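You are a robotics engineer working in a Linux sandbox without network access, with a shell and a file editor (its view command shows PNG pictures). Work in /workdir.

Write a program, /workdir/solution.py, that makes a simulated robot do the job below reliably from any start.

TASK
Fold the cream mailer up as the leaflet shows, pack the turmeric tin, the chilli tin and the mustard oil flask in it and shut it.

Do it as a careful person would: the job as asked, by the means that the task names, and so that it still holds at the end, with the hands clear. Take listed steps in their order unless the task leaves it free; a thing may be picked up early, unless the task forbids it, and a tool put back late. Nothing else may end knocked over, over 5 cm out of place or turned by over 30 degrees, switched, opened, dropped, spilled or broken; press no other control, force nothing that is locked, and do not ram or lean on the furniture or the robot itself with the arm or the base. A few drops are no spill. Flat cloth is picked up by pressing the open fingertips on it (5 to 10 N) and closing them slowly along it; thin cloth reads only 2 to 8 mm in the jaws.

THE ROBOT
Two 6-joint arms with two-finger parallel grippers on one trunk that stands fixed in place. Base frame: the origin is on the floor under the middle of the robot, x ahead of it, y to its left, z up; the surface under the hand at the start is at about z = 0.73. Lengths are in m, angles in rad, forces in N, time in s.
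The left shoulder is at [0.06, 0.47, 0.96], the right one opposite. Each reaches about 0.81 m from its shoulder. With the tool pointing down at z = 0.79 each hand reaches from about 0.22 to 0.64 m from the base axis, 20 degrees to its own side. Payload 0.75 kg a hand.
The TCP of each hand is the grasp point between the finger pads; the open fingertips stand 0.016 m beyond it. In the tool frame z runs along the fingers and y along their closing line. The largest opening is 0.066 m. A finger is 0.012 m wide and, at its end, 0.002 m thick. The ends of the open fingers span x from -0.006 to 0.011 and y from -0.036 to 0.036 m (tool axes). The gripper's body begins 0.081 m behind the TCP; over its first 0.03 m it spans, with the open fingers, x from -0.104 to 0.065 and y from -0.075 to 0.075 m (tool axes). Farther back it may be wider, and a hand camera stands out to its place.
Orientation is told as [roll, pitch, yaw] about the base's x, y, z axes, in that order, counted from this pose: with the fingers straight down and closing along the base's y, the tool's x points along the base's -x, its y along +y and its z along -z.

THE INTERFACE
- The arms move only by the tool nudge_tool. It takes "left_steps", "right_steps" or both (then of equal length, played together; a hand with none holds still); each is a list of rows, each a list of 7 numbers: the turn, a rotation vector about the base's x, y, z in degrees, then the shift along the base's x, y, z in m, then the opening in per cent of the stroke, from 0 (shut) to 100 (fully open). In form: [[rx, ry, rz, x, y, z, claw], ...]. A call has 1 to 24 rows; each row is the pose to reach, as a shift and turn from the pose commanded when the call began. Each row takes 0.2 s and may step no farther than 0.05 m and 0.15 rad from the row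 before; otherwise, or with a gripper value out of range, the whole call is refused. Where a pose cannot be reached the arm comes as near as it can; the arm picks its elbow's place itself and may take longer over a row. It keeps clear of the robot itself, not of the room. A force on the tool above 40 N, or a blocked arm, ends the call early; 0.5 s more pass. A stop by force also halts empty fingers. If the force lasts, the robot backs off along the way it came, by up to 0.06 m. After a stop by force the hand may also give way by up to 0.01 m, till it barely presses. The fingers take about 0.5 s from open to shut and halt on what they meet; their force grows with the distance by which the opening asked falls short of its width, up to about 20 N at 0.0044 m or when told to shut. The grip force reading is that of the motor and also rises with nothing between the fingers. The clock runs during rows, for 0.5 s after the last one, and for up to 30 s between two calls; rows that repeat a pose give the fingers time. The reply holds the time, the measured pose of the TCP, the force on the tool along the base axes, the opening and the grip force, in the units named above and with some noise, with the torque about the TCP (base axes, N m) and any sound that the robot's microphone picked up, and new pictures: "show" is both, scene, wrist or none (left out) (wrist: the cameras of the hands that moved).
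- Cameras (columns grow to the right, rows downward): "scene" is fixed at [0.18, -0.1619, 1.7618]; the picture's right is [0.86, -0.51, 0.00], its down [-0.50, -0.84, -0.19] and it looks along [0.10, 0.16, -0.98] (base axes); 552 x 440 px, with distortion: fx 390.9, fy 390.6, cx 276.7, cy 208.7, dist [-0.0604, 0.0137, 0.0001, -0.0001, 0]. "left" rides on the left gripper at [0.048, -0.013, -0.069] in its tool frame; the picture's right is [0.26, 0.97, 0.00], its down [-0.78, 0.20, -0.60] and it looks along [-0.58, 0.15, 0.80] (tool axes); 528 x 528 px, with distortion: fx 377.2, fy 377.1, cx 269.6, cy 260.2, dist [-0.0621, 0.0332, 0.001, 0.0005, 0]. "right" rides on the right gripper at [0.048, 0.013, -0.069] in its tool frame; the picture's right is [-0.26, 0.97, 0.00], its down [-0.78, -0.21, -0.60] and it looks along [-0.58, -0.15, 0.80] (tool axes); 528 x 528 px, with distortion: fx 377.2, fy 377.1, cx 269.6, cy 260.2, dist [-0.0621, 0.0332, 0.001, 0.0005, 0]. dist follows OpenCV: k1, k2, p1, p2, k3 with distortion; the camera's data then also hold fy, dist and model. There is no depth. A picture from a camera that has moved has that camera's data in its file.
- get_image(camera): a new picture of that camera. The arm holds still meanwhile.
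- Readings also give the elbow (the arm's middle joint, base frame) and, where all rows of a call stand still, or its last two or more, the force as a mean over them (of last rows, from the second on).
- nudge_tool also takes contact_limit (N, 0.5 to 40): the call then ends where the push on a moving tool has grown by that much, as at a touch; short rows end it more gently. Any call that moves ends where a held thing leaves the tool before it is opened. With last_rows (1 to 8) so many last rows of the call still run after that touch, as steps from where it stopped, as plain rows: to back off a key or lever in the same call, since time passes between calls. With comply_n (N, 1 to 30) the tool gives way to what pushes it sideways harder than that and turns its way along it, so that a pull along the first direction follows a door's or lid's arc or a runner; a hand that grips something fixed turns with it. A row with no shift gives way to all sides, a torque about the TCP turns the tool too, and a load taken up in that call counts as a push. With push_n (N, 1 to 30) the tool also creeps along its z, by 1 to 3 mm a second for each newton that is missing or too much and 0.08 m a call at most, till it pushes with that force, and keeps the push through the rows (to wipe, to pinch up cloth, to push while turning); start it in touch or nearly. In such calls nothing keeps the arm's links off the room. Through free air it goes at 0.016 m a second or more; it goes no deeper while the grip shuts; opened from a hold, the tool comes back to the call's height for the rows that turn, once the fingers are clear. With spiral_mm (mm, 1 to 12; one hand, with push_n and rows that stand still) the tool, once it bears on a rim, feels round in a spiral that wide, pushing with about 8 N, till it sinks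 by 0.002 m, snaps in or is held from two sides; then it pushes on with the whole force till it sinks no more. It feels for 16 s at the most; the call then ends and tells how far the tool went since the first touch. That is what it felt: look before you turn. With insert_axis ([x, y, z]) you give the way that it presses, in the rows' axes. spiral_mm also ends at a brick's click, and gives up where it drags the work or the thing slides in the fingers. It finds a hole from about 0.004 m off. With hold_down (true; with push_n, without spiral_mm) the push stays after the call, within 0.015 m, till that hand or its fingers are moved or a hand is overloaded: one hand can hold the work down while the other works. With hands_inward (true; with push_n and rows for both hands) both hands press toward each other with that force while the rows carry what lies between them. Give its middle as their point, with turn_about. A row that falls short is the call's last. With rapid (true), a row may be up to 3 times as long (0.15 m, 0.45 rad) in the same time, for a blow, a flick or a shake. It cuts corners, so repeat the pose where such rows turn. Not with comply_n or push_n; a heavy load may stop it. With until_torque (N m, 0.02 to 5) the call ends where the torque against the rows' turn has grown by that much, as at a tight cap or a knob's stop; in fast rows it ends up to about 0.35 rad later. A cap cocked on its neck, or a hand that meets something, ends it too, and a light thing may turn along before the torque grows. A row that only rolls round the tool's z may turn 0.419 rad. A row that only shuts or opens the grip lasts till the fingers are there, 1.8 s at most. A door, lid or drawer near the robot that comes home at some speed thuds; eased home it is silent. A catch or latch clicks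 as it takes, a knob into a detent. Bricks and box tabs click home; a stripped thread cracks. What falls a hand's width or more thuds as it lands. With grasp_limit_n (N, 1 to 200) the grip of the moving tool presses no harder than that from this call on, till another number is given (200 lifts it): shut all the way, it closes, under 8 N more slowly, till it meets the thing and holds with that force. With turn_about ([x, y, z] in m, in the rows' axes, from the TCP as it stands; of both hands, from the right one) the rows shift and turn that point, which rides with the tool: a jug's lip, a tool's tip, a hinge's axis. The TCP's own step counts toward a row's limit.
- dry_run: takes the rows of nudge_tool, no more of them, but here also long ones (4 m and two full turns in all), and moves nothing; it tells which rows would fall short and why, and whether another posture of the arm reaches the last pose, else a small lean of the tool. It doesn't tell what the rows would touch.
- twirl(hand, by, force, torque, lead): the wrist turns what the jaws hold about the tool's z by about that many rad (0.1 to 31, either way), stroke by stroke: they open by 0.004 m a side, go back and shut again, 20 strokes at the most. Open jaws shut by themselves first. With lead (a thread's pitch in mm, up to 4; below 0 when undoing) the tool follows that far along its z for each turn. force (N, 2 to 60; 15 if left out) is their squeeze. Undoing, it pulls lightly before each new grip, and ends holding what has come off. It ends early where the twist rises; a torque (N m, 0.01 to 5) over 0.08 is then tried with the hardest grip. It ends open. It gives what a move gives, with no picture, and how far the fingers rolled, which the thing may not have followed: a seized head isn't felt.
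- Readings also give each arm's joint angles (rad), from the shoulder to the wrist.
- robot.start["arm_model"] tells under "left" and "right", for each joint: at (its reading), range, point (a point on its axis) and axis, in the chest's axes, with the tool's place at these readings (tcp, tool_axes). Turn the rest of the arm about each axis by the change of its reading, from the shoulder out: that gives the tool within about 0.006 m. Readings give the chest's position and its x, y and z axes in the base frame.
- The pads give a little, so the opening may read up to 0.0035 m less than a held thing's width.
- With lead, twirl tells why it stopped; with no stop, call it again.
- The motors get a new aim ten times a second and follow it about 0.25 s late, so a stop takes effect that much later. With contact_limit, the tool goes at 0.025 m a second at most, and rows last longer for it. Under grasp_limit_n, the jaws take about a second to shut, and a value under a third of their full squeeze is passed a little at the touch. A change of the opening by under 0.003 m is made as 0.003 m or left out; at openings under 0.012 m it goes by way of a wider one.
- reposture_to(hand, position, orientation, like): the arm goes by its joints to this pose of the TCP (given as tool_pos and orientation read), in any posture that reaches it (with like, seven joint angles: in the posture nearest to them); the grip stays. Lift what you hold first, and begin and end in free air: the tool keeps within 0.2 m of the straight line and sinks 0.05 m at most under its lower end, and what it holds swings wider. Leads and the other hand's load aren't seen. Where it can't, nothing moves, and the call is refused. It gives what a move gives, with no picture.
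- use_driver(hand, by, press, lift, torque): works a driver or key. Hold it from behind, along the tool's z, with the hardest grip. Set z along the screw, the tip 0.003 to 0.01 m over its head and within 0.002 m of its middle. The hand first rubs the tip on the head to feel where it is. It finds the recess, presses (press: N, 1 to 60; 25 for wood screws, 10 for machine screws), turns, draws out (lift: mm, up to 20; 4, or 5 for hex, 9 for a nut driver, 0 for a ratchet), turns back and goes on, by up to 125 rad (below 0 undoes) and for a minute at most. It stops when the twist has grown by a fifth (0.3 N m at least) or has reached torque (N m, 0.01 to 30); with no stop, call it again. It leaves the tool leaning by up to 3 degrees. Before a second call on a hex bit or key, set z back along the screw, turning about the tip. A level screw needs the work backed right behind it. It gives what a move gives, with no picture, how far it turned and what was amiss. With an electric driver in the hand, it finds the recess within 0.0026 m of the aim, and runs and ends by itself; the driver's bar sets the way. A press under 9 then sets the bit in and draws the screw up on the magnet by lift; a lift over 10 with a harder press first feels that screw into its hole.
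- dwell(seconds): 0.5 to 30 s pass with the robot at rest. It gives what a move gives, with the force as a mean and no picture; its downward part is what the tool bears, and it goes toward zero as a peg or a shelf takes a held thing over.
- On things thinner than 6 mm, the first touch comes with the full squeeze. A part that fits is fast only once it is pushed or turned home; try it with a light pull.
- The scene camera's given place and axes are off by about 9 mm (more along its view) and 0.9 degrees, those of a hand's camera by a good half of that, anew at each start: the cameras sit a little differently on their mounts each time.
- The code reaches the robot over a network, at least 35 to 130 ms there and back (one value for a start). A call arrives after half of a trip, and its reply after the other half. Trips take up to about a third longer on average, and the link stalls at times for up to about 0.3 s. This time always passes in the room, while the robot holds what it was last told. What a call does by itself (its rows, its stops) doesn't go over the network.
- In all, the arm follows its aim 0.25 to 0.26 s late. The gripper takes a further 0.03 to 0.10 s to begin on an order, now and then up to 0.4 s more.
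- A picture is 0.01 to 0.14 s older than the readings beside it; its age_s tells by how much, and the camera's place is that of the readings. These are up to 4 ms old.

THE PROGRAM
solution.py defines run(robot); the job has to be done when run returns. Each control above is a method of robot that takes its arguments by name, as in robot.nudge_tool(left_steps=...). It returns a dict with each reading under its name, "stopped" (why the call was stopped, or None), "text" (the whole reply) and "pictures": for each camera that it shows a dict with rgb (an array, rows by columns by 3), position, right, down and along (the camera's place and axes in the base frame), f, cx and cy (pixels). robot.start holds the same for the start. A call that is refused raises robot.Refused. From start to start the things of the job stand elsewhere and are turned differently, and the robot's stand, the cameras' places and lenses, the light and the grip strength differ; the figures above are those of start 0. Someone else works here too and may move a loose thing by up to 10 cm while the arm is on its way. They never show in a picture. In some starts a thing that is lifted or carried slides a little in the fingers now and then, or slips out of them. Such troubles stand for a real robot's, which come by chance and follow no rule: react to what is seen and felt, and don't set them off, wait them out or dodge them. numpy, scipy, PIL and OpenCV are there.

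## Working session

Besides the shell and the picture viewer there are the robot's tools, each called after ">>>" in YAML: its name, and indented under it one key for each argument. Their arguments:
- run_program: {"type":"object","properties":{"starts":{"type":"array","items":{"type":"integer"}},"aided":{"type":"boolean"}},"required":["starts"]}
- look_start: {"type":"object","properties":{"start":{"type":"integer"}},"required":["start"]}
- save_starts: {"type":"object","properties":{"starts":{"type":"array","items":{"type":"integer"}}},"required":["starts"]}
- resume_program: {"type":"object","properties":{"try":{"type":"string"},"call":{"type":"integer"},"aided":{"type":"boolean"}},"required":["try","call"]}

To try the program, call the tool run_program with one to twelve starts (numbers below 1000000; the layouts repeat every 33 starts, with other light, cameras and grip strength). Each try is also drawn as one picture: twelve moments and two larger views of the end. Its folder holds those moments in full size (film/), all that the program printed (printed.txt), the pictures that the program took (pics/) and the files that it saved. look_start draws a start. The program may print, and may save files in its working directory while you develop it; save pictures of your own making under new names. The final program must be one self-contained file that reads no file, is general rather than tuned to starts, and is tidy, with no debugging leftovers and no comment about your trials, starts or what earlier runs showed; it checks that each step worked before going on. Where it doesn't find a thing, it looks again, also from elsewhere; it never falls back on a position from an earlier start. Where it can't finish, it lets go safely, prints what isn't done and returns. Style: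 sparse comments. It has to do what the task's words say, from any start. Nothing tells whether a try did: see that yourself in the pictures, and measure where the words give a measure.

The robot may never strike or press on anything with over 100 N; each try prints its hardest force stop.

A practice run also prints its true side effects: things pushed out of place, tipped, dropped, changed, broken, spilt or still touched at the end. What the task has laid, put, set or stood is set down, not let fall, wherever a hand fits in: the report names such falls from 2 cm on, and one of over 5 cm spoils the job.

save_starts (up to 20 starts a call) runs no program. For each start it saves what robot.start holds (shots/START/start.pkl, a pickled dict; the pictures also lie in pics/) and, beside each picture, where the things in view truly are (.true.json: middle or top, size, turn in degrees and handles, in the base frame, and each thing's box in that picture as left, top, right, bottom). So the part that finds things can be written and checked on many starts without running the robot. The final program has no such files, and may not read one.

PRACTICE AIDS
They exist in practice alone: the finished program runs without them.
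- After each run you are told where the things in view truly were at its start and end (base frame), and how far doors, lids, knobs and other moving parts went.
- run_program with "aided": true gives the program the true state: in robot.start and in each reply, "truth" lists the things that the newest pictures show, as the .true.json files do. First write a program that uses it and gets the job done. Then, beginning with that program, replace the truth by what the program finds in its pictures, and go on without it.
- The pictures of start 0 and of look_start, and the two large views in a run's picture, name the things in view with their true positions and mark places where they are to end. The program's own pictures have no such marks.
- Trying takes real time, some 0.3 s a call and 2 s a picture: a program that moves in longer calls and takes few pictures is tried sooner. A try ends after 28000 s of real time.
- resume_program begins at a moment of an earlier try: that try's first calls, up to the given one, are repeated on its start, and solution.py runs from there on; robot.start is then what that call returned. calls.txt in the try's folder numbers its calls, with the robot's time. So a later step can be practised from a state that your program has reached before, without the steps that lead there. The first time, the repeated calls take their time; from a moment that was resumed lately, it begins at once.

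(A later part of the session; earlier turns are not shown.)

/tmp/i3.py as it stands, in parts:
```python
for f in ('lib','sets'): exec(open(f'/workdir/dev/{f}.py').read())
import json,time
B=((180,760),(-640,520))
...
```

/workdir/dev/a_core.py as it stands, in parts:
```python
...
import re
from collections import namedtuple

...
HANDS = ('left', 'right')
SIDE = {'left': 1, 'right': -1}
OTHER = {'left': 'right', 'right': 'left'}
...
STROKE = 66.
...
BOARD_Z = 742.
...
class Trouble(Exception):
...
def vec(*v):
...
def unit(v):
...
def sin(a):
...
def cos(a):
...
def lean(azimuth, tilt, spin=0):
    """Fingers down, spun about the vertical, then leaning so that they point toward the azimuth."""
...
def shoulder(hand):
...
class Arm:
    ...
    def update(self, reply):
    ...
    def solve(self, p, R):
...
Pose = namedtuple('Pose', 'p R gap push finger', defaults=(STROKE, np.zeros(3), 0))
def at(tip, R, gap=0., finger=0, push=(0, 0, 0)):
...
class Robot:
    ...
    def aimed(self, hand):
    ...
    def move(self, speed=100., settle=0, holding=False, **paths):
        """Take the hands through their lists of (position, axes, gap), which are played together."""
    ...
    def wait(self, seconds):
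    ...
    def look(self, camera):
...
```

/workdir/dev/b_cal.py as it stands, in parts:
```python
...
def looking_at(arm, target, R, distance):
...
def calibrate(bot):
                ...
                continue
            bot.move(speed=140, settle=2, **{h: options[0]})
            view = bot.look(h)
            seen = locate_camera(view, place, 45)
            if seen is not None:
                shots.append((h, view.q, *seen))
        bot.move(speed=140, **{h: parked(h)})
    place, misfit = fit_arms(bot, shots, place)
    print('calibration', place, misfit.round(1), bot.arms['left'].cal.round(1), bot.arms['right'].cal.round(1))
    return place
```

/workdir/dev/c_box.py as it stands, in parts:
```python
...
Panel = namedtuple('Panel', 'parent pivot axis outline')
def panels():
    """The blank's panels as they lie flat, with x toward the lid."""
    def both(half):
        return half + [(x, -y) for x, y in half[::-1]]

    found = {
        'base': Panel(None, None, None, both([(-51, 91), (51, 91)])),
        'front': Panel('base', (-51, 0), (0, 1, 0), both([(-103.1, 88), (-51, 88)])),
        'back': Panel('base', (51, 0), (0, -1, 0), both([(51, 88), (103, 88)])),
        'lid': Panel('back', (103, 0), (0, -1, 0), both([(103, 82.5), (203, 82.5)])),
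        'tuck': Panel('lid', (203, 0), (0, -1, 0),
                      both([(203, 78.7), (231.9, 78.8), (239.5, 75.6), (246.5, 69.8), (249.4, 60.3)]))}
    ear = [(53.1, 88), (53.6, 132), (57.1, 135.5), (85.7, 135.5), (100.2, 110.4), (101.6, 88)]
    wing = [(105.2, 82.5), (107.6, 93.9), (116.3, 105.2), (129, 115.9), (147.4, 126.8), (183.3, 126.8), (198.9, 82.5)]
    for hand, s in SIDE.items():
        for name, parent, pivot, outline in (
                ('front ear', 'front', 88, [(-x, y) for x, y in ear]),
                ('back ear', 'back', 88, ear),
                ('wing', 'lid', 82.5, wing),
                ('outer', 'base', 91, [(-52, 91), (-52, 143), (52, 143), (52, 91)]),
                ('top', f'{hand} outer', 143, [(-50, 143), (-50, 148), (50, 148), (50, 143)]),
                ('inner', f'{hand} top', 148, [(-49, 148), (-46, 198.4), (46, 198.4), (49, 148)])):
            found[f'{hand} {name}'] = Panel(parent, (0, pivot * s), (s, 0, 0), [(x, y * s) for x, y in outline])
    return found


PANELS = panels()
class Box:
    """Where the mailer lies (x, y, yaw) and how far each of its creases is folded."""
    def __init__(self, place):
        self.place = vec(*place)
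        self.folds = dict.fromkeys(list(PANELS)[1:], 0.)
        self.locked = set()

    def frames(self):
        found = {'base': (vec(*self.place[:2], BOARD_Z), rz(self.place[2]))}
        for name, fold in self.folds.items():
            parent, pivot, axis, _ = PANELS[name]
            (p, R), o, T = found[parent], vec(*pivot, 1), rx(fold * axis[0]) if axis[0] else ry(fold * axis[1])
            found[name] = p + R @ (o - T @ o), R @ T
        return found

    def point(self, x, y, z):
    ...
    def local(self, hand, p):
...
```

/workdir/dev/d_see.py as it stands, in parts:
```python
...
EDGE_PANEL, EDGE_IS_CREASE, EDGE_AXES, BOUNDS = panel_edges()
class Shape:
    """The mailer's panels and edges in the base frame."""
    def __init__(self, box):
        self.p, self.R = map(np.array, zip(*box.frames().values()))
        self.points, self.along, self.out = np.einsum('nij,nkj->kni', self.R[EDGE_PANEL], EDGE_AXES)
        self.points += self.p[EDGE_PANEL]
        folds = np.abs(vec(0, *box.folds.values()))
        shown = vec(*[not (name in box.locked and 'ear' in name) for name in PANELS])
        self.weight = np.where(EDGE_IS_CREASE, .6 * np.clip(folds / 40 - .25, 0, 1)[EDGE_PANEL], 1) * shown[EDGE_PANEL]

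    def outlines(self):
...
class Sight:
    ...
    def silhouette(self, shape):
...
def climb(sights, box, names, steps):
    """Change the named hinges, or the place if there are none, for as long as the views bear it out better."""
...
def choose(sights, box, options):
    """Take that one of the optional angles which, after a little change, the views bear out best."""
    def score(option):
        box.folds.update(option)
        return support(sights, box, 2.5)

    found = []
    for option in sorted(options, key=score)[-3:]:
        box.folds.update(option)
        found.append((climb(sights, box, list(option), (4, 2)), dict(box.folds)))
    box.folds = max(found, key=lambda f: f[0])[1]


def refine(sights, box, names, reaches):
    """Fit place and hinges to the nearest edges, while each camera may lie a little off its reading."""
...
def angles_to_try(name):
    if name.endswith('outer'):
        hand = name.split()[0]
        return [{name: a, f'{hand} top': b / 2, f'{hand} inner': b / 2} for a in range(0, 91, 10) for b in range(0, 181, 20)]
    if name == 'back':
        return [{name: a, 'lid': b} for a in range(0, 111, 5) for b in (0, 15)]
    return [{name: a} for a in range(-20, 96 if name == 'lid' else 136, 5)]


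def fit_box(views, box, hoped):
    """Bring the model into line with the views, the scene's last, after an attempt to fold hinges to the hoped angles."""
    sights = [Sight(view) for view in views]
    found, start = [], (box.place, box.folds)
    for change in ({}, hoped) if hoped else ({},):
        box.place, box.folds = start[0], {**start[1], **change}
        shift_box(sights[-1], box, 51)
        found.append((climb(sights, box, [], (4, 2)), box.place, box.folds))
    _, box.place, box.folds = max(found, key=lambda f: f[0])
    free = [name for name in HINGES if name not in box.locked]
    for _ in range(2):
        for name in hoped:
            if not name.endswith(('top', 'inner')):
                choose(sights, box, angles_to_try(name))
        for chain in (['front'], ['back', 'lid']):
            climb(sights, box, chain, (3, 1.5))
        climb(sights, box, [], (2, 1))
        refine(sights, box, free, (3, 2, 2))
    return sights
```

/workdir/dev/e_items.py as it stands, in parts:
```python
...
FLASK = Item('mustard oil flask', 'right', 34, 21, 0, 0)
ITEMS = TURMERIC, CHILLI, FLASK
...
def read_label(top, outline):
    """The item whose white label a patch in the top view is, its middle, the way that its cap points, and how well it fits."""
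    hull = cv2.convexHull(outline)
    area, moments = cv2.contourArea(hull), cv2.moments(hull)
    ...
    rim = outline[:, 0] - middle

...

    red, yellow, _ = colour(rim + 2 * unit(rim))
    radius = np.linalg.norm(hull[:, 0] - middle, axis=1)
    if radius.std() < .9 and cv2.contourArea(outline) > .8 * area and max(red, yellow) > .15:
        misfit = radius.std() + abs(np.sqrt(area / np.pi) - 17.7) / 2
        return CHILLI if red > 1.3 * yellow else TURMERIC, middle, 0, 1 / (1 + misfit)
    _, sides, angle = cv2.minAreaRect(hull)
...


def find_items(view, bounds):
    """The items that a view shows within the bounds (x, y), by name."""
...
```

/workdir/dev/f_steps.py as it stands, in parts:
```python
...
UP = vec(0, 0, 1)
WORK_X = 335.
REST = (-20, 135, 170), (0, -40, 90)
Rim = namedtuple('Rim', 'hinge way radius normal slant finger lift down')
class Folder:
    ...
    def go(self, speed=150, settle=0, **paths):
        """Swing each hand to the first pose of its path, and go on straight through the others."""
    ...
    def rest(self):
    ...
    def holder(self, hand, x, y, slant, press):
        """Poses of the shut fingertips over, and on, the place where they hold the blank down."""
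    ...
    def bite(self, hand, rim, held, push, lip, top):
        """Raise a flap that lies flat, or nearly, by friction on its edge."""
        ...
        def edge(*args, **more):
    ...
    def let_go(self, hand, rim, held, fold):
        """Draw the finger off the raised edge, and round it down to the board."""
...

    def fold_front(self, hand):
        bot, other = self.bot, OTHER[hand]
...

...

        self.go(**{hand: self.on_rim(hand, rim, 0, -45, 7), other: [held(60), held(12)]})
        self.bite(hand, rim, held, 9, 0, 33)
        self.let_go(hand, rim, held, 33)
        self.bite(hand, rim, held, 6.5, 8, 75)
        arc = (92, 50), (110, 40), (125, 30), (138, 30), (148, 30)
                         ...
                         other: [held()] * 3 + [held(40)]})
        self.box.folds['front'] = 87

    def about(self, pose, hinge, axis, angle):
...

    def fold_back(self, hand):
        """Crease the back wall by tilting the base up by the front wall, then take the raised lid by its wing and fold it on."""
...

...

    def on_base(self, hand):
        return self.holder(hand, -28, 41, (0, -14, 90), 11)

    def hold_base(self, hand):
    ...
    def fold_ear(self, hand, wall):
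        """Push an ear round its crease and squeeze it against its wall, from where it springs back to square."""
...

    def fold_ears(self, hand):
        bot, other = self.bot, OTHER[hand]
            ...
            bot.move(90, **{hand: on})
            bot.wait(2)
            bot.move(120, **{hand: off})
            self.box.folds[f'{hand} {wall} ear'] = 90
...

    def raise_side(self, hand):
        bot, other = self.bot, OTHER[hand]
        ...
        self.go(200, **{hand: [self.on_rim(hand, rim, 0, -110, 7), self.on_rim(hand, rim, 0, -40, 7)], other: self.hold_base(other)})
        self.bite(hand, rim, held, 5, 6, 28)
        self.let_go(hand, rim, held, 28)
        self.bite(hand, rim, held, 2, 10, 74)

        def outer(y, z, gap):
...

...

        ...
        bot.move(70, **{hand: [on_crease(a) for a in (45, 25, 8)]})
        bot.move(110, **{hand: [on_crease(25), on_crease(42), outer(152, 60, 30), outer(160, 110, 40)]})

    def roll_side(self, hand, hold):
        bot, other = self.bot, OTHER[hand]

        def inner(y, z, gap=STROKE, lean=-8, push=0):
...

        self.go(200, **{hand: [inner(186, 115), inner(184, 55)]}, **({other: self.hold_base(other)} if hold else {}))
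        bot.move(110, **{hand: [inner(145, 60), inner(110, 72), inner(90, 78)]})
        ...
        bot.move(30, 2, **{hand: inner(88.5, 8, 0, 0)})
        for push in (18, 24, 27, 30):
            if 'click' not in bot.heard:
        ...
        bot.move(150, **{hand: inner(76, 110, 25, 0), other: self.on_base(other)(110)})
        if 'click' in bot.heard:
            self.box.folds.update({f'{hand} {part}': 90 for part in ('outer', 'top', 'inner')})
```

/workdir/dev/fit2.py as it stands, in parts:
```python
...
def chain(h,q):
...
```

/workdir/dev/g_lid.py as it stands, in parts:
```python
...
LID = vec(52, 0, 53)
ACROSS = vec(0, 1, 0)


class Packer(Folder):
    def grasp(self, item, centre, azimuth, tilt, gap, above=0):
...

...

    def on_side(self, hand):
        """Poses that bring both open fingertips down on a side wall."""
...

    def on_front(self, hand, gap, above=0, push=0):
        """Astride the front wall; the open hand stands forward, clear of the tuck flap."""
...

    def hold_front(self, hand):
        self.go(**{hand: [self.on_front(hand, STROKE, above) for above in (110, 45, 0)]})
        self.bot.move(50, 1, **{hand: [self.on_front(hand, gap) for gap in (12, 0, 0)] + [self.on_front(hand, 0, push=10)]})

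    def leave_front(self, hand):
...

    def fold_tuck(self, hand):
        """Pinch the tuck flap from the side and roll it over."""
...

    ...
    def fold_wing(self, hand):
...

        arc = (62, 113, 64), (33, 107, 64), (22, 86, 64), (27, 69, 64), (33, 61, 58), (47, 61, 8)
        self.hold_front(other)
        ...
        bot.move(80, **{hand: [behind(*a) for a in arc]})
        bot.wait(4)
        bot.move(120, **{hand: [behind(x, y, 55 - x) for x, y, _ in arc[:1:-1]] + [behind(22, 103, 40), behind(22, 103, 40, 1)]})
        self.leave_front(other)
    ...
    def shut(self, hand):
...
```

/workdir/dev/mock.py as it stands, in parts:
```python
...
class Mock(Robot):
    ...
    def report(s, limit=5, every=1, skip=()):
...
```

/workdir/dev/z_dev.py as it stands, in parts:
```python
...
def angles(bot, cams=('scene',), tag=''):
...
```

```bash
cd /workdir; python3 - <<'E'
s=open('dev/e_items.py').read()
s=s.replace("""    radius = np.linalg.norm(hull[:, 0] - middle, axis=1)
    if radius.std() < .9 and cv2.contourArea(outline) > .8 * area and max(red, yellow) > .15:
        misfit = radius.std() + abs(np.sqrt(area / np.pi) - 17.7) / 2
""","""    radius = np.sqrt(area / np.pi)
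    bulge = cv2.minEnclosingCircle(hull)[1] - radius
    if bulge < 1.8 and cv2.contourArea(outline) > .8 * area and max(red, yellow) > .15:
        misfit = (bulge + abs(radius - 17.7)) / 2
""")
open('dev/e_items.py','w').write(s)

s=open('dev/c_box.py').read()
s=s.replace("Panel(None, None, None, both","Panel('board', (51, 0), (0, 1, 0), both")
s=s.replace('''with x toward the lid."""''','''with x toward the lid. The base can rock up about its back crease."""''')
s=s.replace("dict.fromkeys(list(PANELS)[1:], 0.)","dict.fromkeys(PANELS, 0.)")
s=s.replace("found = {'base': (vec(","found = {'board': (vec(")
s=s.replace("""            found[name] = p + R @ (o - T @ o), R @ T
        return found""","""            found[name] = p + R @ (o - T @ o), R @ T
        return {name: found[name] for name in PANELS}""")
open('dev/c_box.py','w').write(s)

s=open('dev/d_see.py').read()
s=s.replace("vec(0, *box.folds.values())","vec(*box.folds.values())")
s=s.replace("""        return [{name: a, 'lid': b} for a in range(0, 111, 5) for b in (0, 15)]
""","""        return ([{'base': 0, 'back': a, 'lid': b} for a in range(0, 111, 5) for b in (0, 15)]
                + [{'base': a, 'back': a, 'lid': 0} for a in range(10, 50, 5)])
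""")
s=s.replace("""        found.append((climb(sights, box, list(option), (4, 2)), dict(box.folds)))""","""        found.append((climb(sights, box, [name for name in option if name != 'base'], (4, 2)), dict(box.folds)))""")
s=s.replace("""        for chain in (['front'], ['back', 'lid']):
            climb(sights, box, chain, (3, 1.5))
""","""        for chain in (['front'], ['back', 'lid']):
            if box.folds[chain[0]] > 10:
                climb(sights, box, chain, (3, 1.5))
""")
s=s.replace("""        refine(sights, box, free, (3, 2, 2))
    return sights
""","""        refine(sights, box, free, (3, 2, 2))
    inside = [sight.card[sight.silhouette(Shape(box)) > 0] for sight in sights]
    return min((card > 0).sum() / ((card != 0).sum() + 20) for card in inside if len(card))
""")
s=s.replace('''    """Bring the model into line with the views, the scene's last, after an attempt to fold hinges to the hoped angles."""''','''    """Bring the model into line with the views, the scene's last, after an attempt to fold hinges to the hoped angles.

    Returns the share of the model's outline that is filled with card.
    """''')
open('dev/d_see.py','w').write(s)

s=open('dev/f_steps.py').read()
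s=s.replace("REST = (-20, 135, 170), (0, -40, 90)","REST = (0, 170, 198), (7, -60, 90)")
s=s.replace("WORK_X = 335.","WORK = vec(335, -20, 0)")
s=s.replace("""        self.bite(hand, rim, held, 9, 0, 33)
        self.let_go(hand, rim, held, 33)
""","""        if self.box.folds['front'] < 8:
            self.bite(hand, rim, held, 9, 0, 33)
            self.let_go(hand, rim, held, 33)
""")
s=s.replace("""        self.box.folds['front'] = 87
""","")
s=s.replace("""    def fold_front(self, hand):""","""    def shift_blank(self):
        \"\"\"Slide the flat blank away from the robot, to make room for the hand at its front edge.\"\"\"
        held = {h: self.holder(h, 15, 112, (0, -30, 90), 8) for h in HANDS}
        self.go(**{h: [held[h](60), held[h](12)] for h in HANDS})
        self.bot.move(60, 1, **{h: held[h]() for h in HANDS})
        self.box.place = vec(WORK[0], self.box.place[1], 0)
        self.bot.move(30, 2, **{h: held[h]() for h in HANDS})
        self.bot.move(100, **{h: [held[h](10), held[h](80)] for h in HANDS})

    def fold_front(self, hand):""")
a=s.index("    def fold_back("); b=s.index("    def on_base(")
s=s[:a]+'''    def on_flap(self, hand):
        return self.holder(hand, -12, 154, (0, -31, 90), 18)

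    def crease_back(self, hand):
        """Crease the back wall by tilting the base up by the front wall. Laid flat again, the base keeps the lid raised."""
        bot, other, front = self.bot, OTHER[hand], self.box.folds['front']
        on_wall, on_flap = self.holder(other, 86, 78, (-11, -30, 55), 12), self.on_flap(other)

        def grip(gap, back=0):
            tip = vec(-51 - 30 * cos(front), 48 + back, 31 + back)
            return self.about(self.pose(hand, tip, (0, -36, 90), gap), (tip[0], 0, 31), vec(0, 1, 0), front - 90)

        def tilted(angle):
            return self.about(grip(0), (51, 0, 1), vec(0, 1, 0), angle)

        self.go(**{hand: [grip(30, 60), grip(30, 25), grip(30)]})
        bot.move(40, 1, **{hand: grip(0)})
        if self.box.place[0] > WORK[0]:
            self.box.place = vec(WORK[0], self.box.place[1], 0)
            bot.move(60, 1, **{hand: grip(0)})
        self.go(**{other: [on_wall(70), on_wall(10), on_wall()]})
        bot.move(130, **{hand: [tilted(a) for a in np.linspace(0, 60, 5)[1:]]})
        bot.wait(3)
        bot.move(150, **{hand: [tilted(a) for a in (45, 30, 15, 0, 0, 0)],
                         other: [on_wall(), on_wall(20), on_wall(60), on_flap(65), on_flap(8), on_flap()]})
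        bot.move(150, **{hand: [grip(30), grip(30), grip(30, 60)]})

    def fold_back(self, hand):
        """Take the raised lid by its wing, get behind it and fold the back wall well over."""
        bot, other = self.bot, OTHER[hand]
        on_flap = self.on_flap(other)

        def behind(fold, r, y, back, push=0):
            across = vec(-sin(fold), 0, cos(fold))
            return self.pose(hand, vec(51 + r * cos(fold), y, 1 + r * sin(fold)) - 2 * across, (-back, -22, 90), push=push * across)

        if self.box.folds['back'] < 15:
            self.crease_back(hand)
        else:
            self.go(**{other: [on_flap(80), on_flap(30), on_flap()]})
        side = (-19, -34, 105)
        self.go(**{hand: [self.pose(hand, (60, 165, 95), (-10, -30, 100)), self.pose(hand, (186, 150, 70), side),
                          self.pose(hand, (185, 91, 20), side)]})
        bot.move(100, **{hand: [self.pose(hand, tip, (-20, lean, spin)) for *tip, lean, spin in (
            (178, 97, 35, -32, 105), (160, 100, 68, -28, 105), (134, 100, 93, -26, 105), (103, 98, 110, -24, 100),
            (67, 95, 119, -22, 95))]})
        arc = [(94, 128, 90, 20), (101, 128, 50, 20), (108, 122, 0, 18), (118, 100, -35, 18), (128, 62, -45, 18), (136, 45, -45, 14)]
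        bot.move(130, **{hand: [behind(*a) for a in arc]})
        bot.move(50, **{hand: behind(147, 42, -45, 10, 4)})
        bot.wait(10)
        bot.move(150, **{hand: [behind(*a) for a in arc[:2:-1]] + [behind(85, 130, 20, 22), behind(83, 215, 40, 15)]})
        bot.move(150, **{hand: self.pose(hand, (30, 140, 225), (0, -25, 90)), other: on_flap(60)})

'''+s[b:]
a=s.index("    def fold_ears("); b=s.index("    def raise_side(")
s=s[:a]+'''    def fold_ears(self, hand, walls):
        bot, other = self.bot, OTHER[hand]
        holding = {other: self.hold_base(other)}
        for wall in walls:
            to, on, off = self.fold_ear(hand, wall)
            turning = [self.pose(hand, (10, 170, 130), (0, -25, -90), 64)] if wall == 'back' else []
            self.go(170, **{hand: turning + to}, **holding)
            holding = {}
            bot.move(90, **{hand: on})
            bot.wait(2)
            bot.move(120, **{hand: off})
        self.go(200, **{hand: self.pose(hand, (0, 170, 140), (0, -25, -90 if wall == 'back' else 90), STROKE),
                        other: self.on_base(other)(110)})

'''+s[b:]
s=s.replace("""        self.bite(hand, rim, held, 5, 6, 28)
        self.let_go(hand, rim, held, 28)
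""","""        if self.box.folds[f'{hand} outer'] < 5:
            self.bite(hand, rim, held, 5, 6, 28)
            self.let_go(hand, rim, held, 28)
""")
s=s.replace("""outer(152, 60, 30), outer(160, 110, 40)]})
""","""outer(152, 60, 30), outer(160, 110, 40)]})
        bot.move(150, **{hand: outer(190, 150, STROKE), other: held(110)})
""")
s=s.replace("def roll_side(self, hand, hold):","def roll_side(self, hand):")
s=s.replace("""inner(184, 55)]}, **({other: self.hold_base(other)} if hold else {}))""","""inner(184, 55)], other: self.hold_base(other)})""")
s=s.replace("""        for push in (18, 24, 27, 30):""","""        for push in (18, 24, 27, 30, 30, 30):""")
s=s.replace("""        if 'click' in bot.heard:
            self.box.folds.update({f'{hand} {part}': 90 for part in ('outer', 'top', 'inner')})
""","")
open('dev/f_steps.py','w').write(s)

s=open('dev/g_lid.py').read()
a=s.index("class Packer"); b=s.index("    def on_side(")
s=s[:a]+'''def hand_balls(hand, pose):
    """Balls (x, y, z, radius) that fill the hand; the first two are the fingertips."""
    balls = [(3.5, f * (pose.gap / 2 + y), z, r) for y, z, r in ((1, 12, 5), (4, -3, 10), (8, -22, 16), (12, -48, 23)) for f in (1, -1)]
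    balls += [(0, y, -82, 27) for y in (-52, -20, 20, 52)] + [(46, -13 * SIDE[hand], -78, 22), (-85, 0, -112, 30), (-50, 0, -118, 22)]
    balls = np.array(balls + [(0, 0, z, 40) for z in (-125, -165, -205)])
    return np.c_[pose.p + balls[:, :3] @ pose.R.T, balls[:, 3]]


class Room:
    """What a hand has to keep clear of: the mailer, the other items, the robot's stand and the leaflet."""

    def __init__(self, box, spots, back):
        shape = Shape(box)
        middles = np.array([outline.mean(0) for outline in shape.outlines()])[EDGE_PANEL]
        card = np.r_[shape.points[::2], (shape.points + middles)[::3] / 2]
        self.balls = np.r_[np.c_[card, np.ones(len(card))], np.reshape(
            [(*(spot.centre + along * vec(cos(spot.yaw), sin(spot.yaw))), BOARD_Z + 10, 22)
             for item, spot in spots.items() for along in ((-15, 15) if item is FLASK else (0,))], (-1, 4))]
        self.back = back

    def clearance(self, balls):
        x, z, r = balls[:, 0], balls[:, 2], balls[:, 3]
        apart = np.linalg.norm(balls[:, None, :3] - self.balls[:, :3], axis=2) - self.balls[:, 3]
        stand = np.hypot(np.maximum(x - 180, 0), np.maximum(z - 830, 0))
        leaflet = (self.back - x) * sin(61) + (z - BOARD_Z) * cos(61)
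        return (np.minimum(apart.min(1), np.minimum(stand, leaflet)) - r).min()


Grasp = namedtuple('Grasp', 'azimuth tilt via lift')


class Packer(Folder):
    def over(self, point, azimuth, tilt, gap, above=0):
        return at(vec(*point[:2], BOARD_Z + 10 + above), lean(azimuth, tilt, azimuth + 180), gap)

    def route(self, item, spot, grasp, gap, above):
        """Poses from over the item to beside the mailer, while the hand turns square to that."""
        side = SIDE[item.hand]
        points = np.array([spot.centre, *(self.box.point(x, y * side, 0)[:2] for x, y in (*grasp.via, (-15, 225)))])
        reached = np.cumsum(np.r_[0, np.linalg.norm(np.diff(points, axis=0), axis=1) + 1])
        count = 2 + int(max(reached[-1] / 30, abs(grasp.azimuth) / 15))
        return [self.over([np.interp(u * reached[-1], reached, p) for p in points.T], grasp.azimuth * (1 - u) + self.box.place[2] * u,
                          grasp.tilt * (1 - u) + min(grasp.tilt, 18) * u, gap, above) for u in np.linspace(0, 1, count)]

    def plan(self, item, spot, room):
        """The grasp and the route that leave most room, with little turn and lean of the hand."""
        hand, side, arm = item.hand, SIDE[item.hand], self.bot.arms[item.hand]

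        def room_for(poses):
            if any(arm.solve(p.p + 6 * unit(p.p - shoulder(hand)), p.R) is None for p in poses):
                return -1000
            return min(room.clearance(hand_balls(hand, p)) for p in poses)

        bearing = np.arctan2(*(spot.centre - shoulder(hand)[:2])[::-1]) / D
        turns = (side * (spot.yaw - bearing)) % 180 + vec(0, 180) if item is FLASK else np.arange(15, 200, 15)
        options = []
        for azimuth, tilt in itertools.product(bearing + side * turns, (12, 18, 24, 30, 4)):
            free = room_for([self.over(spot.centre, azimuth, tilt, STROKE, above) for above in (0, 30, HOVER)])
            options.append((min(free, 14) - abs(tilt - 12) / 3 - abs(azimuth) / 40, azimuth, tilt))
        x = self.box.local(hand, vec(*spot.centre, 0))[0]
        plans = []
        for merit, azimuth, tilt in sorted(options)[-5:]:
            for via, lift in itertools.product(((), ((x, 260),), ((x, 300), (0, 300))), (35, 70)):
                grasp = Grasp(azimuth, tilt, via, lift)
                free = min(room_for(self.route(item, spot, grasp, STROKE, HOVER)), room_for(self.route(item, spot, grasp, item.width, lift)))
                plans.append((merit + min(free, 20) - len(via) - lift / 20, grasp))
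        merit, grasp = max(plans, key=lambda p: p[0])
        if merit < -20:
            raise Trouble(f'there is no room to take the {item.name}')
        return grasp

    def slot(self, item, tilt, gap, above=0, push=0):
        low = 2 + 10 + item.width / 2 * abs(sin(item.roll))
        pose = self.pose(item.hand, (0, item.slot, low + above), (tilt, 0, -180), gap, push=(0, 0, -push))
        return self.about(pose, (0, item.slot * SIDE[item.hand], low + above), vec(1, 0, 0), item.roll * SIDE[item.hand])

    def take(self, item, spot, room):
        """Go down on the item, looking at it on the way, and shut the fingers on it."""
        bot, hand = self.bot, item.hand
        grasp = self.plan(item, spot, room)
        self.go(**{hand: self.route(item, spot, grasp, STROKE, HOVER)[::-1]})
        for above in (HOVER, 35):
            bot.move(80, 1, **{hand: self.over(spot.centre, grasp.azimuth, grasp.tilt, STROKE, above)})
            seen = find_items(bot.look(hand), np.c_[spot.centre - 150, spot.centre + 150]).get(item)
            turned = 0 if seen is None else (seen.yaw - spot.yaw + 90) % 180 - 90
            if seen is None or np.linalg.norm(seen.centre - spot.centre) > 15 or abs(turned) > 12:
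                bot.move(120, **{hand: self.route(item, spot, grasp, STROKE, HOVER)})
                raise Trouble(f'the {item.name} is not where it was')
            spot, grasp = seen, grasp._replace(azimuth=grasp.azimuth + turned)
        bot.move(50, 1, **{hand: [self.over(spot.centre, grasp.azimuth, grasp.tilt, STROKE, above) for above in (30, 0)]})
        bot.move(50, 2, **{hand: self.over(spot.centre, grasp.azimuth, grasp.tilt, 0)})
        if abs(bot.arms[hand].gap - item.width + 1.5) > 4:
            bot.move(50, 1, **{hand: self.over(spot.centre, grasp.azimuth, grasp.tilt, STROKE)})
            bot.move(120, **{hand: self.route(item, spot, grasp, STROKE, HOVER)})
            raise Trouble(f'the {item.name} is not in the fingers')
        return spot, grasp

    def pack(self, item, spot, room):
        bot, hand = self.bot, item.hand
        spot, grasp = self.take(item, spot, room)
        tilt = min(max(grasp.tilt, 12), 18)
        beside = self.pose(hand, (-15, 160, 76), (tilt, 0, -180))
        bot.move(90, holding=True, **{hand: self.route(item, spot, grasp, 0, grasp.lift) + [beside, self.slot(item, tilt, 0, 62)]})
        bot.move(50, 2, holding=True, **{hand: [self.slot(item, tilt, 0, 10), self.slot(item, tilt, 0, 0, 3)]})
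        gap = item.width + 5
        bot.move(40, 2, **{hand: self.slot(item, tilt, gap)})
        bot.move(100, **{hand: [self.slot(item, tilt, gap, 90), self.pose(hand, (-25, 190, 150), (tilt, -10, -180), gap)]})

'''+s[b:]
s=s.replace("ACROSS = vec(0, 1, 0)\n","ACROSS = vec(0, 1, 0)\nHOVER = 80\n")
s=s.replace('''    def fold_tuck(self, hand):''','''    def move_tray(self, hand):
        """Slide the tray by its front wall to where both hands reach it well."""
        self.hold_front(hand, 0)
        self.box.place = WORK.copy()
        self.bot.move(50, 2, **{hand: self.on_front(hand, 0)})
        self.leave_front(hand)

    def fold_tuck(self, hand):''')
s=s.replace("def hold_front(self, hand):","def hold_front(self, hand, push=10):").replace("self.on_front(hand, 0, push=10)","self.on_front(hand, 0, push=push)")
s=s.replace("(33, 61, 58), (47, 61, 8)","(33, 61, 58), (46, 61, 9)").replace("        bot.wait(4)\n        bot.move(120, **{hand: [behind","        bot.wait(2)\n        bot.move(120, **{hand: [behind")
open('dev/g_lid.py','w').write(s)

s=open('dev/b_cal.py').read()
s=s.replace("""    print('calibration', place, misfit.round(1), bot.arms['left'].cal.round(1), bot.arms['right'].cal.round(1))
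""","""    print('calibration', place, misfit.round(1))
""")
open('dev/b_cal.py','w').write(s)
E
cat > dev/h_main.py <<'E'


# ---------------------------------------------------------------- the job

Step = namedtuple('Step', 'name action hoped')
TRIES = 5


class Job(Packer):
    """Looks at the mailer, does the first step that is still open, and looks again."""

    def __init__(self, bot, box):
        super().__init__(bot, box)
        self.bounds = (180, box.place[0] + 290), (box.place[1] - 520, box.place[1] + 520)
        self.spots, self.clicked, self.tries = {}, set(), Counter()

    def note_items(self, views):
        for view in views:
            self.spots.update(find_items(view, self.bounds))

    def survey(self, hoped):
        for _ in range(3):
            self.rest()
            views, before = [self.bot.look(camera) for camera in (*HANDS, 'scene')], self.box.place
            share = fit_box(views, self.box, hoped)
            if share > .9 and np.linalg.norm((self.box.place - before) * [1, 1, 3]) < 25:
                break
        else:
            raise Trouble('the mailer is not seen clearly')
        for hand in HANDS:
            wall = dict.fromkeys((f'{hand} {part}' for part in ('outer', 'top', 'inner', 'front ear', 'back ear')), 89.7)
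            if hand in self.clicked and self.side_folds(hand)[0] > 82 and self.side_folds(hand)[1] > 155:
                self.box.folds.update(wall)
                self.box.locked.update(wall)
        if self.box.folds['lid'] < 30 and self.box.folds['tuck'] < 30:
            self.spots = {}
        self.note_items(views[::-1])

    def side_folds(self, hand):
        folds = self.box.folds
        return folds[f'{hand} outer'], folds[f'{hand} top'] + folds[f'{hand} inner']

    def packed(self, item):
        return item in self.spots and (np.abs(self.box.local('left', vec(*self.spots[item].centre, 0))[:2]) < [32, 66]).all()

    def search(self, item):
        """Look for the item from one place after another."""
        bot = self.bot
        for hand in (item.hand, OTHER[item.hand]):
            for x, y, azimuth in ((60, 300, 0), (180, 260, -20), (0, 400, 20), (-40, 230, -20)):
                if item in self.spots:
                    return
                side = SIDE[hand]
                pose = looking_at(bot.arms[hand], self.box.point(x, y * side, 0), lean(azimuth * side, 35, azimuth * side), 330)
                if bot.arms[hand].solve(pose.p, pose.R) is not None:
                    self.go(settle=1, **{hand: pose})
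                    self.note_items([bot.look('scene'), bot.look(hand)])
            self.rest()
        if item not in self.spots:
            raise Trouble(f'the {item.name} was not found')

    def fetch(self, item):
        self.search(item)
        if not self.packed(item):
            others = {other: spot for other, spot in self.spots.items() if other is not item}
            self.pack(item, self.spots[item], Room(self.box, others, self.bounds[0][1]))

    def roll(self, hand):
        self.roll_side(hand)
        if 'click' in self.bot.heard:
            self.clicked.add(hand)

    def forming_step(self):
        folds, place = self.box.folds, self.box.place
        if not self.box.locked:
            if folds['front'] < 8 and place[0] < WORK[0] - 7:
                return Step('shift the blank', self.shift_blank, {})
            if folds['front'] < 78 and folds['left front ear'] < 45:
                return Step('fold the front wall', lambda: self.fold_front('right'), {'front': 87})
            if folds['back'] < 74 and folds['left back ear'] < 45:
                return Step('fold the back wall', lambda: self.fold_back('right'), {'back': 85})
        loose = [hand for hand in ('right', 'left') if f'{hand} outer' not in self.box.locked]
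        for hand in loose:
            walls = [wall for wall in ('front', 'back') if folds[f'{hand} {wall} ear'] < 68]
            if walls and folds[f'{hand} outer'] < 15:
                return Step(f'fold the {hand} ears', lambda: self.fold_ears(hand, walls), {f'{hand} {wall} ear': 90 for wall in walls})
        for hand in loose[::-1]:
            if folds[f'{hand} outer'] < 15:
                return Step(f'raise the {hand} side', lambda: self.raise_side(hand), {f'{hand} outer': 27, f'{hand} top': 38})
        for hand in loose:
            return Step(f'roll the {hand} side', lambda: self.roll(hand), {f'{hand} {part}': 90 for part in ('outer', 'top', 'inner')})
        return None

    def closing_step(self):
        folds = self.box.folds
        if folds['lid'] > 85:
            return None
        if folds['lid'] < 30:
            if np.linalg.norm((self.box.place - WORK) * [1, 1, 4]) > 24:
                return Step('move the tray', lambda: self.move_tray('right'), {})
            for item in ITEMS:
                if not self.packed(item):
                    return Step(f'pack the {item.name}', lambda: self.fetch(item), {})
            if folds['tuck'] < 58:
                return Step('fold the tuck flap', lambda: self.fold_tuck('right'), {'tuck': 76})
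            for hand in ('right', 'left'):
                if folds[f'{hand} wing'] < 83:
                    return Step(f'fold the {hand} wing', lambda: self.fold_wing(hand), {f'{hand} wing': 93})
        return Step('shut the lid', lambda: self.shut('left'), {'lid': 90})

    def withdraw(self):
        """Open the hands where they are, and raise them."""
        bot = self.bot
        for rise, speed in ((0, 60), (110, 60)):
            poses = {h: bot.aimed(h) for h in HANDS}
            try:
                bot.move(speed, 2, **{h: Pose(p.p + UP * min(rise, max(BOARD_Z + 230 - p.p[2], 0)), p.R,
                                              min(STROKE, bot.arms[h].gap + 12)) for h, p in poses.items()})
            except Trouble as trouble:
                print(trouble)

    def attempt(self, step):
        self.tries[step.name] += 1
        if self.tries[step.name] > TRIES:
            raise Trouble(f'could not {step.name}')
        try:
            step.action()
        except Trouble as trouble:
            print(f'{step.name}: {trouble}')
            self.withdraw()
        self.survey(step.hoped)

    def work(self):
        while step := self.forming_step() or self.closing_step():
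            self.attempt(step)


def run(robot):
    bot = Robot(robot)
    try:
        job = Job(bot, Box(calibrate(bot)))
        job.survey({})
        job.work()
        print('The mailer is folded, packed and shut.')
    except Trouble as trouble:
        print(f'Not done: {trouble}.')
E
sed -i 's/^from collections import namedtuple/from collections import Counter, namedtuple/' dev/a_core.py
python3 /tmp/i3.py | grep -E "t[0-9]{2,}|^1 |^14 "
cat > /tmp/m1.py <<'E'
for f in ('lib','geo','mock'): exec(open(f'/workdir/dev/{f}.py').read())
TRAY=dict(FW=89,BW=89,LFE=90,RFE=90,LBE=90,RBE=90,LOW=90,LWT=90,LIW=90,ROW=90,RWT=90,RIW=90)
pl=eval(sys.argv[1])
box=mk(pl); F=Job(Mock(box),box); B=F.bot
def do(name,f,skip=(),**after):
    try: f()
    except Trouble as t: print('TROUBLE',t)
    for k,v in after.items(): box.folds[SHORT[k]]=v
    F.rest(); print('==',name); B.report(6,2,skip)
do('rest',lambda:0)
if pl[0]<328: do('shift',F.shift_blank)
do('front',lambda:F.fold_front('right'),('front',),FW=87)
do('back',lambda:F.fold_back('right'),('front','lid','back'),BW=85)
for h in ('right','left'): H=h[0].upper(); do('ears',lambda:F.fold_ears(h,('front','back')),(h+' front ear',h+' back ear'),**{H+'FE':90,H+'BE':92})
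for h in HANDS: H=h[0].upper(); do('raise',lambda:F.raise_side(h),(),**{H+'OW':27,H+'WT':38})
for h in ('right','left'): H=h[0].upper(); do('roll',lambda:F.roll_side(h),(h+' outer',h+' inner',h+' top',h+' front ear'),**{H+'OW':90,H+'WT':90,H+'IW':90})
do('tray',lambda:F.move_tray('right'),('front',))
do('tuck',lambda:F.fold_tuck('right'),('tuck','left top','left outer','left inner'),TF=76)
for h in ('right','left'): H=h[0].upper(); do('wing',lambda:F.fold_wing(h),(h+' wing','front','lid'),**{H+'LW':93})
do('shut',lambda:F.shut('left'),('lid','tuck','right top','right outer','right inner'),L=90)
E
python3 /tmp/m1.py "(348,-20,0)" | cut -c1-230
```

```text
1 S: m0/0(0.5) c0(0.8) | L: t0(0.8) c1(0.7) | R: m0/0(0.6)
14 S: c1(0.6) | L: t0(0.7) c0(0.7) | R: m0/0(0.7)
== rest
time 4.7 calls 1
== front
10 fold_front (6) q5 0.49 q6 2.62 7 L:cam/R:cam@5
time 36.5 calls 12
== back
14 crease_back (2) q5 0.35 q6 1.06 1 R:f+1/right front ear@1; 1 R:f-1/right front ear@1
15 crease_back (2) q5 0.34 q6 1.03 -1 R:f-1/right front ear@0; 1 R:f+1/right front ear@1
16 crease_back (11) q5 0.34 q6 1.20 1 R:f+1/right front ear@0; 1 R:f-1/right front ear@0
17 crease_back (12) q5 0.43 q6 2.13 5 R:f-1/right front ear@0
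18 crease_back (17) q5 0.34 q6 2.03 1 R:f+1/right front ear@10; 1 R:f-1/right front ear@10
time 82.6 calls 26
  JUMP 30 right [-0.11  0.08  0.01  0.28 -0.02 -0.34]
  JUMP 30 right [-0.1   0.1  -0.02  0.26  0.05 -0.31]
== ears
27 fold_ears (16) q5 0.41 q6 2.49 2 L:f+1/front@15; 6 L:f+1/left front ear@15
28 fold_ears (8) q5 0.43 q6 2.48 -1 R:f-1/front@7; 2 L:f+1/front@0; 6 L:f+1/left front ear@0
29 fold_ears (8) q5 0.50 q6 2.48 -1 R:f-1/front@0; 2 L:f+1/front@0; 6 L:f+1/left front ear@0
30 fold_ears (31) q5 0.63 q6 2.45 2 L:f+1/front@0; 6 L:f+1/left front ear@0
31 fold_ears (9) q5 0.65 q6 2.59 -2 R:f-1/right wing@8; -1 R:f-1/lid@8; -0 R:f-1/back@8; -0 R:rail/right wing@6; 2 L:f+1/front@0; 6 L:f+1/left front ear@0
32 fold_ears (8) q5 0.65 q6 2.65 -3 R:f-1/right wing@2; -2 R:f-1/lid@0; -2 R:f-1/back@0; 0 R:rail/right wing@0; 2 L:f+1/front@0; 6 L:f+1/left front ear@0
time 115.0 calls 34
  JUMP 38 left [-0.1   0.07  0.02  0.29 -0.04 -0.35]
  JUMP 38 left [-0.1   0.09 -0.01  0.29  0.04 -0.34]
== ears
35 fold_ears (16) q5 0.48 q6 2.57 2 R:f-1/front@15; 5 R:f-1/right front ear@15; 5 R:f+1/right front ear@15
36 fold_ears (8) q5 0.49 q6 2.55 -1 L:f+1/front@7; 2 R:f-1/front@0; 5 R:f-1/right front ear@0; 5 R:f+1/right front ear@0
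37 fold_ears (8) q5 0.56 q6 2.55 -1 L:f+1/front@0; 2 R:f-1/front@0; 5 R:f-1/right front ear@0; 5 R:f+1/right front ear@0
38 fold_ears (31) q5 0.58 q6 2.39 2 R:f-1/front@0; 5 R:f-1/right front ear@0; 5 R:f+1/right front ear@0
39 fold_ears (9) q5 0.58 q6 2.53 -2 L:f+1/left wing@8; -1 L:f+1/lid@8; -0 L:f+1/back@8; -0 L:rail/left wing@6; 2 R:f-1/front@0; 5 R:f-1/right front ear@0; 5 R:f+1/right front ear@0
40 fold_ears (8) q5 0.58 q6 2.59 -3 L:f+1/left wing@2; -2 L:f+1/lid@0; -2 L:f+1/back@0; 0 L:rail/left wing@0; 2 R:f-1/front@0; 5 R:f-1/right front ear@0; 5 R:f+1/right front ear@0
time 147.4 calls 42
== raise
43 raise_side (30) q5 0.58 q6 2.41 2 R:f-1/front@28; 5 R:f-1/right front ear@28; 5 R:f+1/right front ear@28
44 bite (4) q5 0.58 q6 2.33 2 R:f-1/front@0; 5 R:f-1/right front ear@0; 5 R:f+1/right front ear@0
45 bite (3) q5 0.58 q6 2.33 2 R:f-1/front@0; 5 R:f-1/right front ear@0; 5 R:f+1/right front ear@0
46 bite (4) q5 0.58 q6 2.33 2 R:f-1/front@0; 5 R:f-1/right front ear@0; 5 R:f+1/right front ear@0
47 let_go (3) q5 0.58 q6 2.33 2 R:f-1/front@0; 5 R:f-1/right front ear@0; 5 R:f+1/right front ear@0
48 bite (2) q5 0.58 q6 2.33 2 R:f-1/front@0; 5 R:f-1/right front ear@0; 5 R:f+1/right front ear@0
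49 bite (2) q5 0.58 q6 2.33 2 R:f-1/front@0; 5 R:f-1/right front ear@0; 5 R:f+1/right front ear@0
50 bite (7) q5 0.58 q6 2.33 2 R:f-1/front@0; 5 R:f-1/right front ear@0; 5 R:f+1/right front ear@0
51 raise_side (4) q5 0.58 q6 2.33 2 R:f-1/front@0; 5 R:f-1/right front ear@0; 5 R:f+1/right front ear@0
52 raise_side (1) q5 0.58 q6 2.33 2 R:f-1/front@0; 5 R:f-1/right front ear@0; 5 R:f+1/right front ear@0
53 raise_side (6) q5 0.58 q6 2.33 2 R:f-1/front@0; 5 R:f-1/right front ear@0; 5 R:f+1/right front ear@0
54 raise_side (7) q5 0.58 q6 2.33 2 R:f-1/front@0; 5 R:f-1/right front ear@0; 5 R:f+1/right front ear@0
time 186.1 calls 56
== raise
57 raise_side (30) q5 0.65 q6 2.49 2 L:f+1/front@28; 5 L:f+1/left front ear@28; 5 L:f-1/left front ear@28
58 bite (4) q5 0.61 q6 2.42 2 L:f+1/front@0; 5 L:f+1/left front ear@0; 5 L:f-1/left front ear@0
59 bite (3) q5 0.62 q6 2.42 2 L:f+1/front@0; 5 L:f+1/left front ear@0; 5 L:f-1/left front ear@0
60 bite (4) q5 0.62 q6 2.42 2 L:f+1/front@0; 5 L:f+1/left front ear@0; 5 L:f-1/left front ear@0
61 let_go (3) q5 0.64 q6 2.42 2 L:f+1/front@0; 5 L:f+1/left front ear@0; 5 L:f-1/left front ear@0
62 bite (2) q5 0.61 q6 2.42 2 L:f+1/front@0; 5 L:f+1/left front ear@0; 5 L:f-1/left front ear@0
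63 bite (2) q5 0.62 q6 2.42 2 L:f+1/front@0; 5 L:f+1/left front ear@0; 5 L:f-1/left front ear@0
64 bite (7) q5 0.62 q6 2.42 2 L:f+1/front@0; 5 L:f+1/left front ear@0; 5 L:f-1/left front ear@0
65 raise_side (4) q5 0.65 q6 2.42 2 L:f+1/front@0; 5 L:f+1/left front ear@0; 5 L:f-1/left front ear@0
66 raise_side (1) q5 0.65 q6 2.42 2 L:f+1/front@0; 5 L:f+1/left front ear@0; 5 L:f-1/left front ear@0
67 raise_side (6) q5 0.65 q6 2.42 2 L:f+1/front@0; 5 L:f+1/left front ear@0; 5 L:f-1/left front ear@0
68 raise_side (7) q5 0.65 q6 2.42 2 L:f+1/front@0; 5 L:f+1/left front ear@0; 5 L:f-1/left front ear@0
time 225.2 calls 70
== roll
71 roll_side (30) q5 0.61 q6 2.61 2 L:f+1/front@28; 5 L:f+1/left front ear@28; 5 L:f-1/left front ear@28
72 roll_side (5) q5 0.63 q6 2.55 2 L:f+1/front@0; 5 L:f+1/left front ear@0; 5 L:f-1/left front ear@0
73 roll_side (6) q5 0.65 q6 2.42 2 L:f+1/front@0; 5 L:f+1/left front ear@0; 5 L:f-1/left front ear@0; 14 L:cam/R:rail@5
74 roll_side (3) q5 0.65 q6 2.42 2 L:f+1/front@0; 5 L:f+1/left front ear@0; 5 L:f-1/left front ear@0; 8 L:cam/R:rail@2
75 roll_side (1) q5 0.65 q6 2.42 2 L:f+1/front@0; 5 L:f+1/left front ear@0; 5 L:f-1/left front ear@0; 7 L:cam/R:rail@0
76 roll_side (3) q5 0.65 q6 2.42 2 L:f+1/front@0; 5 L:f+1/left front ear@0; 5 L:f-1/left front ear@0; 10 L:cam/R:rail@0
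77 roll_side (4) q5 0.65 q6 2.42 2 L:f+1/front@0; 5 L:f+1/left front ear@0; 5 L:f-1/left front ear@0
78 roll_side (2) q5 0.65 q6 2.42 2 L:f+1/front@0; 5 L:f+1/left front ear@0; 5 L:f-1/left front ear@0
79 roll_side (1) q5 0.65 q6 2.42 2 L:f+1/front@0; 5 L:f+1/left front ear@0; 5 L:f-1/left front ear@0
80 roll_side (1) q5 0.65 q6 2.42 2 L:f+1/front@0; 5 L:f+1/left front ear@0; 5 L:f-1/left front ear@0
81 roll_side (1) q5 0.65 q6 2.42 2 L:f+1/front@0; 5 L:f+1/left front ear@0; 5 L:f-1/left front ear@0
82 roll_side (1) q5 0.65 q6 2.42 2 L:f+1/front@0; 5 L:f+1/left front ear@0; 5 L:f-1/left front ear@0
83 roll_side (3) q5 0.65 q6 2.42 2 L:f+1/front@0; 5 L:f+1/left front ear@0; 5 L:f-1/left front ear@0
time 266.5 calls 85
== roll
86 roll_side (30) q5 0.58 q6 2.50 2 R:f-1/front@28; 3 R:f+1/right inner@28; 3 R:f-1/right inner@28; 4 R:f+1/right top@28; 4 R:f-1/right top@28; 5 R:f-1/right front ear@28; 5 R:f+1/right front ear@28
87 roll_side (5) q5 0.58 q6 2.45 2 R:f-1/front@0; 3 R:f+1/right inner@0; 3 R:f-1/right inner@0; 4 R:f+1/right top@0; 4 R:f-1/right top@0; 5 R:f-1/right front ear@0; 5 R:f+1/right front ear@0
88 roll_side (6) q5 0.58 q6 2.33 2 R:f-1/front@0; 3 R:f+1/right inner@0; 3 R:f-1/right inner@0; 4 R:f+1/right top@0; 4 R:f-1/right top@0; 5 R:f-1/right front ear@0; 5 R:f+1/right front ear@0; 14 L:rail/R:cam@5
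89 roll_side (3) q5 0.58 q6 2.33 2 R:f-1/front@0; 3 R:f+1/right inner@0; 3 R:f-1/right inner@0; 4 R:f+1/right top@0; 4 R:f-1/right top@0; 5 R:f-1/right front ear@0; 5 R:f+1/right front ear@0; 8 L:rail/R:cam@2
90 roll_side (1) q5 0.58 q6 2.33 2 R:f-1/front@0; 3 R:f+1/right inner@0; 3 R:f-1/right inner@0; 4 R:f+1/right top@0; 4 R:f-1/right top@0; 5 R:f-1/right front ear@0; 5 R:f+1/right front ear@0; 7 L:rail/R:cam@0
91 roll_side (3) q5 0.58 q6 2.33 2 R:f-1/front@0; 3 R:f+1/right inner@0; 3 R:f-1/right inner@0; 4 R:f+1/right top@0; 4 R:f-1/right top@0; 5 R:f-1/right front ear@0; 5 R:f+1/right front ear@0; 10 L:rail/R:cam@0
92 roll_side (4) q5 0.58 q6 2.33 2 R:f-1/front@0; 3 R:f+1/right inner@0; 3 R:f-1/right inner@0; 4 R:f+1/right top@0; 4 R:f-1/right top@0; 5 R:f-1/right front ear@0; 5 R:f+1/right front ear@0
93 roll_side (2) q5 0.58 q6 2.33 2 R:f-1/front@0; 3 R:f+1/right inner@0; 3 R:f-1/right inner@0; 4 R:f+1/right top@0; 4 R:f-1/right top@0; 5 R:f-1/right front ear@0; 5 R:f+1/right front ear@0
94 roll_side (1) q5 0.58 q6 2.33 2 R:f-1/front@0; 3 R:f+1/right inner@0; 3 R:f-1/right inner@0; 4 R:f+1/right top@0; 4 R:f-1/right top@0; 5 R:f-1/right front ear@0; 5 R:f+1/right front ear@0
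95 roll_side (1) q5 0.58 q6 2.33 2 R:f-1/front@0; 3 R:f+1/right inner@0; 3 R:f-1/right inner@0; 4 R:f+1/right top@0; 4 R:f-1/right top@0; 5 R:f-1/right front ear@0; 5 R:f+1/right front ear@0
96 roll_side (1) q5 0.58 q6 2.33 2 R:f-1/front@0; 3 R:f+1/right inner@0; 3 R:f-1/right inner@0; 4 R:f+1/right top@0; 4 R:f-1/right top@0; 5 R:f-1/right front ear@0; 5 R:f+1/right front ear@0
97 roll_side (1) q5 0.58 q6 2.33 2 R:f-1/front@0; 3 R:f+1/right inner@0; 3 R:f-1/right inner@0; 4 R:f+1/right top@0; 4 R:f-1/right top@0; 5 R:f-1/right front ear@0; 5 R:f+1/right front ear@0
98 roll_side (3) q5 0.58 q6 2.33 2 R:f-1/front@0; 3 R:f+1/right inner@0; 3 R:f-1/right inner@0; 4 R:f+1/right top@0; 4 R:f-1/right top@0; 5 R:f-1/right front ear@0; 5 R:f+1/right front ear@0
time 308.1 calls 100
== tray
time 320.8 calls 106
  JUMP 111 right [-0.05  0.02 -0.1  -0.26  0.01  0.37]
  JUMP 111 right [-0.04  0.04 -0.1  -0.21  0.06  0.33]
== tuck
107 fold_tuck (9) q5 0.54 q6 1.14 0 L:f+1/left front ear@8
108 fold_tuck (3) q5 0.54 q6 1.03 0 L:f+1/left front ear@0
109 fold_tuck (27) q5 0.54 q6 2.13 0 L:f+1/left front ear@0
110 fold_tuck (17) q5 0.54 q6 2.05 0 L:f+1/left front ear@0
111 fold_tuck (10) q5 0.54 q6 1.14 0 L:f+1/left front ear@0
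time 345.8 calls 112
== wing
time 373.5 calls 120
== wing
122 hold_front (7) q5 0.55 q6 2.42 3 R:rail/right wing@2
123 fold_wing (23) q5 0.58 q6 2.39 3 R:rail/right wing@0
124 fold_wing (10) q5 0.58 q6 2.39 3 R:rail/right wing@0
125 fold_wing (8) q5 0.58 q6 2.39 3 R:rail/right wing@0
126 leave_front (6) q5 0.54 q6 2.44 3 R:rail/right wing@0
time 401.2 calls 128
== shut
129 shut (30) q5 0.59 q6 1.05 0 R:f-1/right front ear@20
130 shut (5) q5 0.59 q6 0.73 0 R:f-1/right front ear@0
131 shut (4) q5 0.59 q6 0.73 0 R:f-1/right front ear@0
132 shut (6) q5 0.59 q6 1.05 0 R:f-1/right front ear@0
133 shut (1) q5 0.66 q6 1.05 4 L:rail/tuck@0
134 shut (12) q5 0.66 q6 1.05 4 L:rail/tuck@0
136 shut (10) q5 0.66 q6 1.05 -6 L:rail/tuck@9
137 shut (4) q5 0.66 q6 1.05 -5 L:rail/tuck@0
138 shut (2) q5 0.66 q6 1.05 -3 L:rail/tuck@0
139 shut (7) q5 0.66 q6 1.05 -3 L:rail/tuck@0
time 433.2 calls 140
```

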